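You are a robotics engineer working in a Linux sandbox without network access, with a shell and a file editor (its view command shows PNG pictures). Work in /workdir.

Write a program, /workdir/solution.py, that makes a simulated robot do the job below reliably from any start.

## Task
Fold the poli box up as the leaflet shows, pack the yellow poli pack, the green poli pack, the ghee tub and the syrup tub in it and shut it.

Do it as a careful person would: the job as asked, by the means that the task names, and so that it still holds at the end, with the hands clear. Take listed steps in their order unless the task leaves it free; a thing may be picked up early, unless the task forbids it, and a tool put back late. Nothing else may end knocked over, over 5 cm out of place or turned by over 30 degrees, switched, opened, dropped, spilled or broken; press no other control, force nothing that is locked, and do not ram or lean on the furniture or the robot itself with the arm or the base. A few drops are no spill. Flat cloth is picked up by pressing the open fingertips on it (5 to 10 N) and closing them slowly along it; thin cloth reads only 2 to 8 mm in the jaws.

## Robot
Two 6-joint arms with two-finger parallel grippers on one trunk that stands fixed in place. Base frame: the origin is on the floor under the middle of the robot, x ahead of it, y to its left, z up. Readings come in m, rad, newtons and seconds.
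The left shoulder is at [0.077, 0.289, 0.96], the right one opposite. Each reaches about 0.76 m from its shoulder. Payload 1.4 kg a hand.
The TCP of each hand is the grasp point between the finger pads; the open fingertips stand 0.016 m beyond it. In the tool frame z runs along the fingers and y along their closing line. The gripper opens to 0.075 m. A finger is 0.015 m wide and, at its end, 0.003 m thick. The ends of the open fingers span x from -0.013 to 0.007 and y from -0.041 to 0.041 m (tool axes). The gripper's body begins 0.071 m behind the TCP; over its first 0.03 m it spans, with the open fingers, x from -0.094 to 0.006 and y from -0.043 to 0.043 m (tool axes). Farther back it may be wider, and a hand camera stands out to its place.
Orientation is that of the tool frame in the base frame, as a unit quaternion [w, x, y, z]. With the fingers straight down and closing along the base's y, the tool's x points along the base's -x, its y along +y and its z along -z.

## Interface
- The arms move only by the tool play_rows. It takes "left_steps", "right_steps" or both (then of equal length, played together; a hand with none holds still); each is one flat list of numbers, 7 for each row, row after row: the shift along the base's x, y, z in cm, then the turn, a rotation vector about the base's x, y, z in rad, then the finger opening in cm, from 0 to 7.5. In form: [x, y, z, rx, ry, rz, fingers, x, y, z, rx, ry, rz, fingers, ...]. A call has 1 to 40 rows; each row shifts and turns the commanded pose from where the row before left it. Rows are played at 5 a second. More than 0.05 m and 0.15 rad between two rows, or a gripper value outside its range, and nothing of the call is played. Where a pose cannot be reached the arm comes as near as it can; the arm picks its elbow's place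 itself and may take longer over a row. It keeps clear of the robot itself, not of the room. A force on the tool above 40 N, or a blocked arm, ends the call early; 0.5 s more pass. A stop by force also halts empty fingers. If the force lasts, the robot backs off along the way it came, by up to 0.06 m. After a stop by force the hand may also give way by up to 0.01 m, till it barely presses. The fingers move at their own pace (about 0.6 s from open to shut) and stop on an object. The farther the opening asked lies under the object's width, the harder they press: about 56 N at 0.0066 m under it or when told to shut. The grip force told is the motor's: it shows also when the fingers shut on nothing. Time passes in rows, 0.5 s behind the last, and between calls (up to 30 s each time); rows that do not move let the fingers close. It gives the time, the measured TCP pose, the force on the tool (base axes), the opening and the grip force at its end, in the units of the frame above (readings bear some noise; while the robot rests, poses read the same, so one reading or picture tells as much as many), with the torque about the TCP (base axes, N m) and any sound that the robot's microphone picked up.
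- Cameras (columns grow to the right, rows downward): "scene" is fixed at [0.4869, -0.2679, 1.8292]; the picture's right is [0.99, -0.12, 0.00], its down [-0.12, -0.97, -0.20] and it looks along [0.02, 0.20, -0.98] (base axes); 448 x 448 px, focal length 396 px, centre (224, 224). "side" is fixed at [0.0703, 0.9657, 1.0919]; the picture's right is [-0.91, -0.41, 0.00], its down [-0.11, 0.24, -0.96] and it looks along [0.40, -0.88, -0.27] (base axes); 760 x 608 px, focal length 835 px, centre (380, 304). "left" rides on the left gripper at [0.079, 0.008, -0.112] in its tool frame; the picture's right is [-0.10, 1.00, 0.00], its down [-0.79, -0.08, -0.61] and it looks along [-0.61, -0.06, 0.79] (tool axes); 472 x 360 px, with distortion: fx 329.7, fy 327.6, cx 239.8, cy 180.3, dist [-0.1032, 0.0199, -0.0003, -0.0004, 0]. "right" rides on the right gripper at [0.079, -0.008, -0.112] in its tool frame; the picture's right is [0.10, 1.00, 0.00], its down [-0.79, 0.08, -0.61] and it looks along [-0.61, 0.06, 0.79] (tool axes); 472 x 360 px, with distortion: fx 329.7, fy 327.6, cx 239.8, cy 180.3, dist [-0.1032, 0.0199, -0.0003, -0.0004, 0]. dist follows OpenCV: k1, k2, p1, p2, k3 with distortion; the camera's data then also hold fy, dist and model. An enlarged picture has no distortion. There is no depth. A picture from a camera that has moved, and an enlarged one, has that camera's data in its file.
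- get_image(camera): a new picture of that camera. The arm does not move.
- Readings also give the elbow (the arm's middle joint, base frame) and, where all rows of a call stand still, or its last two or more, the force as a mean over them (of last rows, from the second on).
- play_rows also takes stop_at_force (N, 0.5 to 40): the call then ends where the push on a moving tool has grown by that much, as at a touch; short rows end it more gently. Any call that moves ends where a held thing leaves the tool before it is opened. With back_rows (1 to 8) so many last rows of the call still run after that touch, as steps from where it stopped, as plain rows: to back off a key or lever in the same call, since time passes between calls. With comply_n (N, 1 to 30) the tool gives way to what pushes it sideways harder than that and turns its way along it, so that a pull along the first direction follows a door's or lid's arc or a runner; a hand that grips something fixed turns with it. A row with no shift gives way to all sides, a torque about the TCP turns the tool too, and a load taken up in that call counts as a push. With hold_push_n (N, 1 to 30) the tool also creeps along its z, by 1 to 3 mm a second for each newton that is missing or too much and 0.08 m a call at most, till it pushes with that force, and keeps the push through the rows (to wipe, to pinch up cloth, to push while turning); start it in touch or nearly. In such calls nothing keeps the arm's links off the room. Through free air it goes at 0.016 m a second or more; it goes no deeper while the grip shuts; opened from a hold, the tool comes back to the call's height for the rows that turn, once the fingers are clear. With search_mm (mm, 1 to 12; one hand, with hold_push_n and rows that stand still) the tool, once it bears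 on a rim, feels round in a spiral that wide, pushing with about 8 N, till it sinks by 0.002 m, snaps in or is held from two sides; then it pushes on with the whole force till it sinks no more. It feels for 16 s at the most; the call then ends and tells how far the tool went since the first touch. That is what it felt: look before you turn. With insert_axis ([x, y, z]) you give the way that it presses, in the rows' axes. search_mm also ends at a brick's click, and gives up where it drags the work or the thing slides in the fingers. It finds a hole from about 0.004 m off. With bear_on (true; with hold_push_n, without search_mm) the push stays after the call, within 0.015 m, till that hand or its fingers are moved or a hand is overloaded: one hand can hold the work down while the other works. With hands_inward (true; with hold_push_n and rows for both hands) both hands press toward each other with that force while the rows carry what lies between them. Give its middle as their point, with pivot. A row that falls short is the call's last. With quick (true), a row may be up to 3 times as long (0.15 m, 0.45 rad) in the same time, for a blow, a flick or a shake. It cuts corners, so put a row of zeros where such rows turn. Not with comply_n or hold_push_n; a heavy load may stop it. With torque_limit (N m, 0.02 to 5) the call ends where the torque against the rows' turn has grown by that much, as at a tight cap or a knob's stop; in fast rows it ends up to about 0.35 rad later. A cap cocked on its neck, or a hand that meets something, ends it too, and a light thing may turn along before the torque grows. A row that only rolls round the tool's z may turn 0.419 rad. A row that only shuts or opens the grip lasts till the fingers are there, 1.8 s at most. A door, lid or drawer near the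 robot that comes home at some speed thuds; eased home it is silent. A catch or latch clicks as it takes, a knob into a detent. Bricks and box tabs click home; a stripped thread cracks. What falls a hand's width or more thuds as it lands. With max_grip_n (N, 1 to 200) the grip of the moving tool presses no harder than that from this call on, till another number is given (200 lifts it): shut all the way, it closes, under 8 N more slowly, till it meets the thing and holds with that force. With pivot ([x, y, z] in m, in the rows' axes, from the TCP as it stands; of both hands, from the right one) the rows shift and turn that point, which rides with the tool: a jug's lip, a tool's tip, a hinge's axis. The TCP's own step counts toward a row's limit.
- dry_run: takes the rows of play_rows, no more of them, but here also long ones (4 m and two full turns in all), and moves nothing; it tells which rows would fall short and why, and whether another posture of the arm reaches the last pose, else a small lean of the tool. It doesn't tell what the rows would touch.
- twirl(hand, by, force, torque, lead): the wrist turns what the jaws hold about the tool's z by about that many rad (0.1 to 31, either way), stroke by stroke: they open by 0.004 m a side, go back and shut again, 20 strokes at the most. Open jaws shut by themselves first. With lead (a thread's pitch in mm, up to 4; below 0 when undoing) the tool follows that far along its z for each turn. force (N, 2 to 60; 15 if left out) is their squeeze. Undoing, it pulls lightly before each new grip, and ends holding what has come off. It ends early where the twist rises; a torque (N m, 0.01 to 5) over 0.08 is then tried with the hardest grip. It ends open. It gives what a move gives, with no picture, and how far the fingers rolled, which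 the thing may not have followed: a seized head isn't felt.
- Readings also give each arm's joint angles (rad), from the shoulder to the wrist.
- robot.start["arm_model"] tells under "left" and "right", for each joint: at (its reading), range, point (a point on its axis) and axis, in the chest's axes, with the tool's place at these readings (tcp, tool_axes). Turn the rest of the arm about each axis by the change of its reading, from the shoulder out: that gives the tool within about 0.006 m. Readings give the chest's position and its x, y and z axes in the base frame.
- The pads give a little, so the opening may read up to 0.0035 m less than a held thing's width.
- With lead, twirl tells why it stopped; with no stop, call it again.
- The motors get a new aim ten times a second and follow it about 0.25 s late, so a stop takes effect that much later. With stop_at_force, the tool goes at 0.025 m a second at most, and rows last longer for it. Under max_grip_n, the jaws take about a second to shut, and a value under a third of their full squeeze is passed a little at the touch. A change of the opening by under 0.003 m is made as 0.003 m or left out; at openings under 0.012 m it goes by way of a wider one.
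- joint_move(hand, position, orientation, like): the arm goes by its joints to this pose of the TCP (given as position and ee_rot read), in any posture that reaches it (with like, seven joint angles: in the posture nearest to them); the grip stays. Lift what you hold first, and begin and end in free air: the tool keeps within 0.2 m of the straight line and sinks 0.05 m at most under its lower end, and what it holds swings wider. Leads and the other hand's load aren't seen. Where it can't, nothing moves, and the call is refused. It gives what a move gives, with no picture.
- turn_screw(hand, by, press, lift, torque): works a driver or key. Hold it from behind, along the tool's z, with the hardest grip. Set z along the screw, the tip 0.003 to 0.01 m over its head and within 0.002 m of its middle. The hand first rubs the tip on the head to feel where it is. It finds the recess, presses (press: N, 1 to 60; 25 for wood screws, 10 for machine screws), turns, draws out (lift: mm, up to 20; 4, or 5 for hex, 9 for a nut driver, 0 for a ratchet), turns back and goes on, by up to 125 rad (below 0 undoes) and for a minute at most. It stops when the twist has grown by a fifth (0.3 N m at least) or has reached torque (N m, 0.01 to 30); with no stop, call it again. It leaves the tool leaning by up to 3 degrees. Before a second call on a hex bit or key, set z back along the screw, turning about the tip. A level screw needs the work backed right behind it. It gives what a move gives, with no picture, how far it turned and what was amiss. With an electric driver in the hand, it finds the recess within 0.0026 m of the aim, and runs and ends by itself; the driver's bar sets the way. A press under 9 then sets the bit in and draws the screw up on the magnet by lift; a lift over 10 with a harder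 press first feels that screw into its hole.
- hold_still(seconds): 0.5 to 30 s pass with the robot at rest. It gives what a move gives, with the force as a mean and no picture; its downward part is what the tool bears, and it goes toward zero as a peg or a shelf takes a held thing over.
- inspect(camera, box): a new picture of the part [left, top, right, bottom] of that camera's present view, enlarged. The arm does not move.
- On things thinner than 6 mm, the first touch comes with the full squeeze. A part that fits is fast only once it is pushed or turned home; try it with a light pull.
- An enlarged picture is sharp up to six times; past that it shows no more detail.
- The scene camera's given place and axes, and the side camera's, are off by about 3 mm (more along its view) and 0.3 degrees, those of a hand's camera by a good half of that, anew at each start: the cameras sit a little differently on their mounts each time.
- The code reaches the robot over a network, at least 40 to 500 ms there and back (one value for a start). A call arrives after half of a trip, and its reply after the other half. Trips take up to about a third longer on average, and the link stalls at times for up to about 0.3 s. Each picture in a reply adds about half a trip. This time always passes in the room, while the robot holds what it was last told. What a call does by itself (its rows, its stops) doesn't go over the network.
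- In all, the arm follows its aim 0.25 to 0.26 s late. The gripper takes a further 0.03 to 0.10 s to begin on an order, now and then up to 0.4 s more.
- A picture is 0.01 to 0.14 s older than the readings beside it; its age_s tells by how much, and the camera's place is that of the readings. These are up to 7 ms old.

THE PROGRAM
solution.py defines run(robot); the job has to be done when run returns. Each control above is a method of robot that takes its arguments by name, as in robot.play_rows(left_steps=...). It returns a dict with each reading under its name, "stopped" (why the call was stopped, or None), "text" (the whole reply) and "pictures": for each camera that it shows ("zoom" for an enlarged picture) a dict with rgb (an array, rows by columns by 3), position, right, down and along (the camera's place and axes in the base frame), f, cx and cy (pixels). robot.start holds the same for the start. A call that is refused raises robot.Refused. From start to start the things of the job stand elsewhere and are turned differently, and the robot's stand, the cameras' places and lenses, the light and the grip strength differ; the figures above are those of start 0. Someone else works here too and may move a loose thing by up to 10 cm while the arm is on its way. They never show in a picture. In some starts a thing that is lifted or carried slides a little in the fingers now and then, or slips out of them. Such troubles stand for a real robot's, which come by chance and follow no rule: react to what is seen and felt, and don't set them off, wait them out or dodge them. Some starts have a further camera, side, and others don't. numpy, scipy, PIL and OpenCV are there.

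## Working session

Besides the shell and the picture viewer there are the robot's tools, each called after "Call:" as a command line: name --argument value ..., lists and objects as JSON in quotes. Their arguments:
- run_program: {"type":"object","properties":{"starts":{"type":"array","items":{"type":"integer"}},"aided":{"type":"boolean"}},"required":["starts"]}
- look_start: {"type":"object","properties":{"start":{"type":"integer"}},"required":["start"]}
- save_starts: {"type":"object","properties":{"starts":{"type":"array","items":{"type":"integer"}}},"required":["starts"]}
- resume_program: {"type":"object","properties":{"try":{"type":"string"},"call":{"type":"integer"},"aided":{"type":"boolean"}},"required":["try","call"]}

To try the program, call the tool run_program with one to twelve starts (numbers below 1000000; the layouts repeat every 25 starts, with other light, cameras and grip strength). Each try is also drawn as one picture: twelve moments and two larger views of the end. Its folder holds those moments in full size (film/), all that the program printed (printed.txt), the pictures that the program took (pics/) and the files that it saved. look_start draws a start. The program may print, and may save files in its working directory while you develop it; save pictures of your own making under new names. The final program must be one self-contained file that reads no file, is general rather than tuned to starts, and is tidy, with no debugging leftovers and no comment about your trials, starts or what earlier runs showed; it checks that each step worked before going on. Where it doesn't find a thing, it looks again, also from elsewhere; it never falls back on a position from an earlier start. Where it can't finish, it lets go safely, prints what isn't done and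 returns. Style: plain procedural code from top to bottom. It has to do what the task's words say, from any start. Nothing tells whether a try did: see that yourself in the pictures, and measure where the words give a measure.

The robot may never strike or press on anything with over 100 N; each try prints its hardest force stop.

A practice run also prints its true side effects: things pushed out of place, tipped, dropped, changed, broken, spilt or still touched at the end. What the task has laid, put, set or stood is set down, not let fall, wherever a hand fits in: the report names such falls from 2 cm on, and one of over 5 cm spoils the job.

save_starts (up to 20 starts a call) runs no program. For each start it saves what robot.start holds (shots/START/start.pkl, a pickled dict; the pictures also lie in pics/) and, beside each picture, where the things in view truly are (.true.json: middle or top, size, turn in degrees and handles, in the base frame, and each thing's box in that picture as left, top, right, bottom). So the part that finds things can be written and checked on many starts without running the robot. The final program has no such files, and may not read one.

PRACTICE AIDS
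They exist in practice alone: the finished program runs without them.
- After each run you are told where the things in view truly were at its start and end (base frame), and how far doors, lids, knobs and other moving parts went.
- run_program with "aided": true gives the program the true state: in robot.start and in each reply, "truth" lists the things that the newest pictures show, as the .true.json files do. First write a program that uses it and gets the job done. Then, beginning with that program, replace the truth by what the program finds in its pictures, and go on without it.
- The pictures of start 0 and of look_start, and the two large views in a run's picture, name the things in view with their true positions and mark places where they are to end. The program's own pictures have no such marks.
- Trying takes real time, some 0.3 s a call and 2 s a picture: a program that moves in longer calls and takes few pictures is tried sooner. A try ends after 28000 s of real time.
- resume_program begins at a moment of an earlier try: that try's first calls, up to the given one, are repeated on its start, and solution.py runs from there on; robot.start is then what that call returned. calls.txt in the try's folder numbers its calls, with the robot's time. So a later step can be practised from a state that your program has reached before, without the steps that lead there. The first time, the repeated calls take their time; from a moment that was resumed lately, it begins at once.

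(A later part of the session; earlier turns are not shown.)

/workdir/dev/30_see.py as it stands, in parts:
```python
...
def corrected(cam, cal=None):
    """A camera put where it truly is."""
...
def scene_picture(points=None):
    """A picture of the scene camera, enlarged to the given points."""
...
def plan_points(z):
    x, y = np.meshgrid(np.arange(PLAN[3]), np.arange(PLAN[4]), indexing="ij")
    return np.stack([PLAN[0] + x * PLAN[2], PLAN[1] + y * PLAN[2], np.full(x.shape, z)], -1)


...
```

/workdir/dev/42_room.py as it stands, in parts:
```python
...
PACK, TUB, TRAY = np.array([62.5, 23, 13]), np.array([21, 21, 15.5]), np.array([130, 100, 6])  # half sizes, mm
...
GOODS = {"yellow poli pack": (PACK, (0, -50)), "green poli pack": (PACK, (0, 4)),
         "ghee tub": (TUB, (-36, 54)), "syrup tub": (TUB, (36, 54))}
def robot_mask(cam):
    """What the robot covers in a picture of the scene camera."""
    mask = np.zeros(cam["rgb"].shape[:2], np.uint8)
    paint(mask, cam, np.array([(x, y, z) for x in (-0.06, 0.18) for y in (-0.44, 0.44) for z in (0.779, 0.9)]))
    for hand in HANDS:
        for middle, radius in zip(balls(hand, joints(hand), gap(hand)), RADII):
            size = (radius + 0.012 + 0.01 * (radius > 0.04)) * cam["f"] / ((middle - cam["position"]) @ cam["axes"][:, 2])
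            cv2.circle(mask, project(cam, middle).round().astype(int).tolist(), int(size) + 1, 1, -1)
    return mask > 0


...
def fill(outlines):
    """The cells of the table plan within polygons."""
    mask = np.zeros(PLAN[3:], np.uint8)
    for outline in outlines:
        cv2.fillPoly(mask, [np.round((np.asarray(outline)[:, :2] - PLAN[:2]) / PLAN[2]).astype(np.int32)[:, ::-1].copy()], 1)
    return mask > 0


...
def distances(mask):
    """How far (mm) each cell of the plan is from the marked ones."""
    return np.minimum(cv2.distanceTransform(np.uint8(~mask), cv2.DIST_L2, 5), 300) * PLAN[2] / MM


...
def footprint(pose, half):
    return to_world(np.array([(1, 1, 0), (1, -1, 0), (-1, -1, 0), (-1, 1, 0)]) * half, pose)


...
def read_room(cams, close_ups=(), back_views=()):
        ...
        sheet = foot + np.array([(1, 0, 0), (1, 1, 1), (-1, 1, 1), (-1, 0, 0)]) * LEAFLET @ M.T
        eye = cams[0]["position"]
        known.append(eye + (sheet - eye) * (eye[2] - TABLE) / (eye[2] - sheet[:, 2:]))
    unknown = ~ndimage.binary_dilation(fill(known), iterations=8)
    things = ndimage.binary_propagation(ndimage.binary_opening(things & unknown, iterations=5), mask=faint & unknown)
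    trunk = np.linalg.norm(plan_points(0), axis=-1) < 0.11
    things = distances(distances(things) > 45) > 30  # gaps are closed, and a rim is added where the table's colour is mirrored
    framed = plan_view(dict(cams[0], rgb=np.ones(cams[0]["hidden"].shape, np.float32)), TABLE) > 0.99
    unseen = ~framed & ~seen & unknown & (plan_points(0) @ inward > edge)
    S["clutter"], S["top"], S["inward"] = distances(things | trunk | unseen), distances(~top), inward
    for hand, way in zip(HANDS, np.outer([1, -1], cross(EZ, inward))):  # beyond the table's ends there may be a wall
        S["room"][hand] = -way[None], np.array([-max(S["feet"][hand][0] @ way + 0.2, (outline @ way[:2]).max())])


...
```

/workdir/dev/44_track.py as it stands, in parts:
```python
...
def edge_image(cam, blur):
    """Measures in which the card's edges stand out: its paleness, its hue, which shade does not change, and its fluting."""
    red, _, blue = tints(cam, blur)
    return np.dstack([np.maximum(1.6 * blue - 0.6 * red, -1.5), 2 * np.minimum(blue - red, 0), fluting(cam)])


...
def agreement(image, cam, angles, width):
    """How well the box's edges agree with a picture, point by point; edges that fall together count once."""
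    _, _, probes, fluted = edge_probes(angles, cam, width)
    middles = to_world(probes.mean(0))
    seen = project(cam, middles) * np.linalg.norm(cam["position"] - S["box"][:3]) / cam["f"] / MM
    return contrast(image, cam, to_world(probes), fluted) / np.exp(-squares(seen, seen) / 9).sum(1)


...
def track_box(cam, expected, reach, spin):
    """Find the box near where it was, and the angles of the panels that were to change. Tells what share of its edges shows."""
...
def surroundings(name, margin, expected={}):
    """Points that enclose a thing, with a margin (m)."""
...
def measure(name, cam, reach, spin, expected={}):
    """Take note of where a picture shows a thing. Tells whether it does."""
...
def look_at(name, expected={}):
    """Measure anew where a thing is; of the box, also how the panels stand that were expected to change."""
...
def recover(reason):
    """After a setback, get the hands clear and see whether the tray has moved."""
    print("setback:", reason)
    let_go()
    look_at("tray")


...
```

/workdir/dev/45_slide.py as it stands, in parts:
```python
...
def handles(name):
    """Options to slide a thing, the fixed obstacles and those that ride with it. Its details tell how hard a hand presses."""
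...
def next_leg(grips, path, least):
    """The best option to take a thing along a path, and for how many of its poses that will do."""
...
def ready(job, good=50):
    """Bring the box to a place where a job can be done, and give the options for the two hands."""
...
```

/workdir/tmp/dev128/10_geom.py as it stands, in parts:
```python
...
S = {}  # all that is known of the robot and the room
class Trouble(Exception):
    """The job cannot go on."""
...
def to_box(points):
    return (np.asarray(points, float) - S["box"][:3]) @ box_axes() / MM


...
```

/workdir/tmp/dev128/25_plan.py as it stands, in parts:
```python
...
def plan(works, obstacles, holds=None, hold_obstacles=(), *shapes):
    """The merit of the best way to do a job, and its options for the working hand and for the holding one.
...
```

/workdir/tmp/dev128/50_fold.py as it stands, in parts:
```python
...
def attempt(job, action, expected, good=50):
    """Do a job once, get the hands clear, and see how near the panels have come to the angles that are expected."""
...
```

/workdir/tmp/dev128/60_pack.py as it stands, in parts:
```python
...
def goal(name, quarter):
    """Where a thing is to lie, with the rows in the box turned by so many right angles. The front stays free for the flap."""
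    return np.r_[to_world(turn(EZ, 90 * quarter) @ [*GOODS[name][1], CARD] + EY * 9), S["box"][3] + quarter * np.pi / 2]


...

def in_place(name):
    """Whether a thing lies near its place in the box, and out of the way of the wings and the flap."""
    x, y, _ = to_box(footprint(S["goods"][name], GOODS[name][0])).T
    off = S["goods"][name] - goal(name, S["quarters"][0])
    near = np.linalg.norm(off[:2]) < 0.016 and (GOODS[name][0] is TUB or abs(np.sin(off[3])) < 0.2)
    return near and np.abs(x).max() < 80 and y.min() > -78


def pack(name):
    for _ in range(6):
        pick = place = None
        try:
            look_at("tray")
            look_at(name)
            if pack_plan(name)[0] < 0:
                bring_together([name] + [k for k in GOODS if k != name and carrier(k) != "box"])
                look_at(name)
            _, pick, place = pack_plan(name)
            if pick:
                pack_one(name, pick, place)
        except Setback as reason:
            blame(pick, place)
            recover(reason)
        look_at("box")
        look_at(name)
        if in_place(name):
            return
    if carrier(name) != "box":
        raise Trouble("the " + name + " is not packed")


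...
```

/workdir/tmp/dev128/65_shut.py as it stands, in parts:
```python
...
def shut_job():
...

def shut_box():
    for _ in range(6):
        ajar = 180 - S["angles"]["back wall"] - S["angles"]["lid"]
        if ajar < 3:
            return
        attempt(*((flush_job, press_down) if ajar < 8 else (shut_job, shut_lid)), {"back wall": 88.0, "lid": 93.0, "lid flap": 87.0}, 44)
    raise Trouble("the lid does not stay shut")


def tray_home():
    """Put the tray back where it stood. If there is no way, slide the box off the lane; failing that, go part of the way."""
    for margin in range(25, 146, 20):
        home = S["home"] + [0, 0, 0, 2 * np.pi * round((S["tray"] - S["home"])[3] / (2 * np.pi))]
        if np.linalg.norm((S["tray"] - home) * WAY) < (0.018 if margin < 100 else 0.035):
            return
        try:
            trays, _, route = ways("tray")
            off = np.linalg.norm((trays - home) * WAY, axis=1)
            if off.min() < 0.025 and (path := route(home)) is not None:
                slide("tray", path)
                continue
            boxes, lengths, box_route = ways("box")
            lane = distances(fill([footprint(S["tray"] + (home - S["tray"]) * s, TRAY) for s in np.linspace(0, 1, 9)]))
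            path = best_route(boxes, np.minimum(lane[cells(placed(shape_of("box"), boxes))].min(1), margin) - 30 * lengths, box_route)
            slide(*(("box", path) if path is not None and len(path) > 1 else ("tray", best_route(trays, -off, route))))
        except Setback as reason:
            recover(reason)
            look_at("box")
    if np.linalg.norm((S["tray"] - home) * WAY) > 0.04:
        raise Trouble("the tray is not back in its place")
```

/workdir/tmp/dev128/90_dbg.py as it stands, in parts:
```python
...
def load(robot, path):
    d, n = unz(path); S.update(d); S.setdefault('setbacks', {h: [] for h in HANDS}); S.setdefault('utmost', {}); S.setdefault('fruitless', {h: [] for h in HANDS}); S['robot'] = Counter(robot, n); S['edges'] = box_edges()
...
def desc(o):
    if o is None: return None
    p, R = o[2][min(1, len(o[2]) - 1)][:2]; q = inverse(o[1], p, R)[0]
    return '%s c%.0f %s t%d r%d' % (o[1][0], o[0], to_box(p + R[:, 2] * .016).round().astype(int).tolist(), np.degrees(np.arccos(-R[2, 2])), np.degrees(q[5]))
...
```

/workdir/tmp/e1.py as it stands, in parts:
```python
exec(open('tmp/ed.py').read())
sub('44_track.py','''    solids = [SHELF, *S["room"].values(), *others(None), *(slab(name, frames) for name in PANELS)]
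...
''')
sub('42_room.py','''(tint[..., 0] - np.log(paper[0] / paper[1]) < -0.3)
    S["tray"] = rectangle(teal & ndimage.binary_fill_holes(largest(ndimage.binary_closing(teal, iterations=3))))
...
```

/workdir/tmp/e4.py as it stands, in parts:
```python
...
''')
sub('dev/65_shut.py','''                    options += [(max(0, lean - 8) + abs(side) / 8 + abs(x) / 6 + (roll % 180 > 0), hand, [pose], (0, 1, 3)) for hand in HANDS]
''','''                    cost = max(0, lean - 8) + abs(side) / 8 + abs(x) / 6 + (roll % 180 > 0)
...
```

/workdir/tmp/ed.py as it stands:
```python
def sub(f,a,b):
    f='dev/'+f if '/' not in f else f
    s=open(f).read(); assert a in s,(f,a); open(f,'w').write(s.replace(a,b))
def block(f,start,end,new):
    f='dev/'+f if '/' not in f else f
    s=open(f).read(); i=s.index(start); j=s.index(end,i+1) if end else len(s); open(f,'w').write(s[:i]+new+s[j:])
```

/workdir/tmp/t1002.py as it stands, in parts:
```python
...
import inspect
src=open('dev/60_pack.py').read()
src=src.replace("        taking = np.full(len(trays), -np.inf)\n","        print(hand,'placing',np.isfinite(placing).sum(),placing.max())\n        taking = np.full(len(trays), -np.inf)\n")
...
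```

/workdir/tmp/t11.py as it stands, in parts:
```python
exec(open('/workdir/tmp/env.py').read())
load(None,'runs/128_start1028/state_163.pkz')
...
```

```bash
cd /workdir; cat > tmp/e2.py <<'EOF'
exec(open('tmp/ed.py').read())
sub('42_room.py','''    unseen = ~framed & ~seen & unknown & (plan_points(0) @ inward > edge)
''','''    unseen = ~framed & ~seen & (distances(blank | fill(known)) > 60) & (plan_points(0) @ inward > edge)
''')
block('60_pack.py','def in_place(name):','def pack(name):','''def in_the_way(name):
    """Whether a thing lies where the wings or the flap are to go."""
    x, y, _ = to_box(footprint(S["goods"][name], GOODS[name][0])).T
    return np.abs(x).max() > 80 or y.min() < -78


def in_place(name):
    off = S["goods"][name] - goal(name, S["quarters"][0])
    return np.linalg.norm(off[:2]) < 0.016 and (GOODS[name][0] is TUB or abs(np.sin(off[3])) < 0.2) and not in_the_way(name)


''')
block('65_shut.py','def shut_box():','def tray_home():','''def clear_way():
    """Bring the box to where it can be shut, and lay back what has shifted in it on the way."""
    for _ in range(2):
        try:
            ready(shut_job, 44)
        except Setback as reason:
            recover(reason)
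            look_at("box")
        strays = [name for name in GOODS if measure(name, corrected(scene_picture(surroundings(name, 0.035))), 0.035, 20) and in_the_way(name)]
        if not strays:
            return
        for name in strays:
            pack(name)


def shut_box():
    clear_way()
    good = np.clip(plan(*shut_job())[0] - 2, 25, 44)
    for _ in range(6):
        ajar = 180 - S["angles"]["back wall"] - S["angles"]["lid"]
        if ajar < 3:
            return
        attempt(*((flush_job, press_down) if ajar < 8 else (shut_job, shut_lid)), {"back wall": 88.0, "lid": 93.0, "lid flap": 87.0}, good)
        good = 44
    raise Trouble("the lid does not stay shut")


''')
EOF
python3 tmp/e2.py; cat dev/build.sh; awk 'length>140{print FILENAME": "FNR": "length}' dev/[1-8]*.py; grep -n 'stage\|slide\|ready' runs/128_start1024/log.txt | tail -12;  grep -n 'stage\|slide\|ready' runs/128_start1032/log.txt | head -30
```

```text
#!/bin/bash
# usage: dev/build.sh  (experiment on stdin)
cd /workdir; cat dev/[1-9]?_*.py > solution.py; cat >> solution.py; python3 -m py_compile solution.py
dev/65_shut.py: 119: 143
146:  slide box [462, 41, 14] -> [462, 181, 44]
149:  slide tray [653, -252, 130] -> [373, -32, 140]
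173:@487 stage pack the goods t=1755 real=1171
176:  slide tray [386, -31, 139] -> [626, -271, 129]
179:  slide box [459, 174, 43] -> [439, 194, 143]
182:  ready [439, 184, 144] merit 44 l c10 [0, 131, 195] t22 r1 r c12 [0, 103, 38] t29 r102 cpu 9
186:  ready [431, 187, 143] merit 47 l c10 [0, 24, 193] t21 r-15 r c12 [0, 103, 38] t29 r104 cpu 0
190:  ready [425, 190, 142] merit 47 l c10 [0, 21, 192] t21 r-16 r c12 [0, 103, 38] t29 r106 cpu 0
194:  ready [422, 188, 142] merit 47 l c10 [0, 23, 192] t21 r-15 r c12 [0, 103, 38] t29 r105 cpu 0
198:  ready [419, 180, 144] merit 47 l c10 [0, 20, 192] t21 r-13 r c12 [0, 103, 38] t29 r103 cpu 0
203:  ready [422, 191, 145] merit 47 l c10 [0, 23, 192] t21 r-13 r c12 [0, 103, 38] t29 r102 cpu 0
213:  slide tray [636, -262, 128] -> [516, -62, 38]
9:@53 stage look round t=167 real=109
12:  slide box [359, -152, 3] -> [259, -172, 3]
16:  ready [290, -165, 0] merit 62 r c2 [112, 55, 1] t3 r-57 None cpu 1
20:  slide box [291, -165, 0] -> [351, -185, 0]
23:  ready [337, -179, 2] merit 31 r c11 [100, 40, 23] t33 r92 l c7 [-15, 85, 7] t35 r79 cpu 2
29:  slide box [328, -165, 2] -> [388, -165, 2]
32:  ready [385, -165, 2] merit 69 r c0 [-112, 0, 1] t3 r109 None cpu 3
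39:  slide box [392, -163, 3] -> [392, 117, -67]
42:  ready [388, 117, -66] merit 21 l c0 [-99, 0, 20] t14 r30 r c7 [35, -20, 7] t35 r35 cpu 7
48:  ready [378, 106, -66] merit 9 l c5 [-77, -6, 33] t15 r34 r c7 [35, -20, 7] t35 r35 cpu 3
54:  ready [369, 95, -65] merit 69 l c0 [-112, 0, 1] t3 r39 None cpu 0
58:  ready [368, 96, -65] merit 17 l c1 [-99, 35, 20] t14 r32 r c7 [35, -20, 7] t35 r34 cpu 5
63:@173 stage fold up the sides t=687 real=429
66:  ready [360, 84, -65] merit 59 l c0 [-115, 117, 30] t1 r71 r c4 [60, -125, 6] t21 r-48 cpu 0
70:  slide box [362, 83, -66] -> [402, 43, -16]
73:  ready [401, 47, -15] merit 69 r c0 [121, -124, 30] t1 r-89 l c1 [-60, 190, 5] t0 r0 cpu 3
77:  slide box [401, 47, -15] -> [341, -33, 35]
80:  ready [339, -34, 34] merit 68 r c0 [-115, -118, 30] t1 r110 l c2 [60, 190, 5] t0 r-38 cpu 3
84:  ready [339, -34, 34] merit 53 l c12 [118, 127, 30] t1 r-58 r c1 [-60, -180, 5] t0 r0 cpu 0
88:  slide box [339, -34, 35] -> [339, 66, -15]
91:  ready [336, 64, -14] merit 68 l c0 [58, 117, 32] t1 r-24 r c2 [60, -180, 5] t0 r39 cpu 3
94:@278 stage fold in the ears t=1042 real=676
97:  ready [334, 64, -14] merit 66 r c3 [92, -45, 23] t2 r-34 None cpu 1
101:  slide box [338, 63, -14] -> [378, 103, 26]
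104:  ready [377, 103, 26] merit 63 r c1 [-20, -160, 61] t14 r1 l c4 [25, 35, 6] t21 r40 cpu 4
109:  ready [363, 110, 26] merit 59 r c0 [0, -92, 52] t0 r-67 None cpu 0
113:@320 stage lock the front wall t=1190 real=771
116:  slide box [363, 110, 26] -> [403, 70, -14]
119:  ready [404, 70, -13] merit 64 l c3 [92, -10, 23] t12 r107 None cpu 6
123:  slide box [406, 68, -13] -> [406, -92, 17]
```

```bash
cd /workdir; cat > tmp/e3.py <<'EOF'
exec(open('tmp/ed.py').read())
block('65_shut.py','def clear_way():','def shut_box():','''def clear_way():
    """Bring the box to where it can be shut, and lay back what has shifted in it on the way."""
    for _ in range(3):
        try:
            ready(shut_job, 44)
        except Setback as reason:
            recover(reason)
            look_at("box")
            continue
        for name in GOODS:
            measure(name, corrected(scene_picture(surroundings(name, 0.035))), 0.035, 20)
        if not any(map(in_the_way, GOODS)):
            return
        for name in filter(in_the_way, GOODS):
            pack(name)


''')
EOF
python3 tmp/e3.py; cat > tmp/t1.py <<'EOF'
exec(open('/workdir/tmp/env.py').read())
load(None,'runs/128_start1024/state_487.pkz')
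o=handles('box')[0]; print(len(o), sorted(set(round(x[0]) for x in o)))
print([ (k,in_place(k),in_the_way(k)) for k in GOODS])
print(plan(*shut_job())[0])
r=next_leg(handles('box'), S['box'][None].repeat(2,0),0); print(desc(r[0]))
load(None,'runs/128_start1033/state_%s.pkz'%__import__('re').findall(r'@(\d+) ',open('runs/128_start1033/log.txt').read())[-1])
cam=corrected(S['scene']); cam2=dict(cam,position=cam['position']+[0,0,-3]); print(agreement(edge_image(cam,1.3),cam,S['angles'],2.5).shape)
S['room']['leaflet']=block(cam['position'],np.eye(3),[.1,.1,.1]); print(agreement(edge_image(cam,1.3),cam,S['angles'],2.5).shape, track_box(cam,{},0.02,10))
EOF
OMP_NUM_THREADS=1 python3 tmp/t1.py; dev/build.sh </dev/null; rm -rf tmp/dev129; cp -r dev tmp/dev129
```

```text
160 [1, 2, 4, 5, 8, 9, 13, 14, 16, 17, 20, 21]
[('yellow poli pack', True, np.False_), ('green poli pack', True, np.False_), ('ghee tub', True, np.False_), ('syrup tub', True, np.False_)]
-inf
l c5 [92, -55, 34] t18 r-34
(523,)
(0,) 0.0
```

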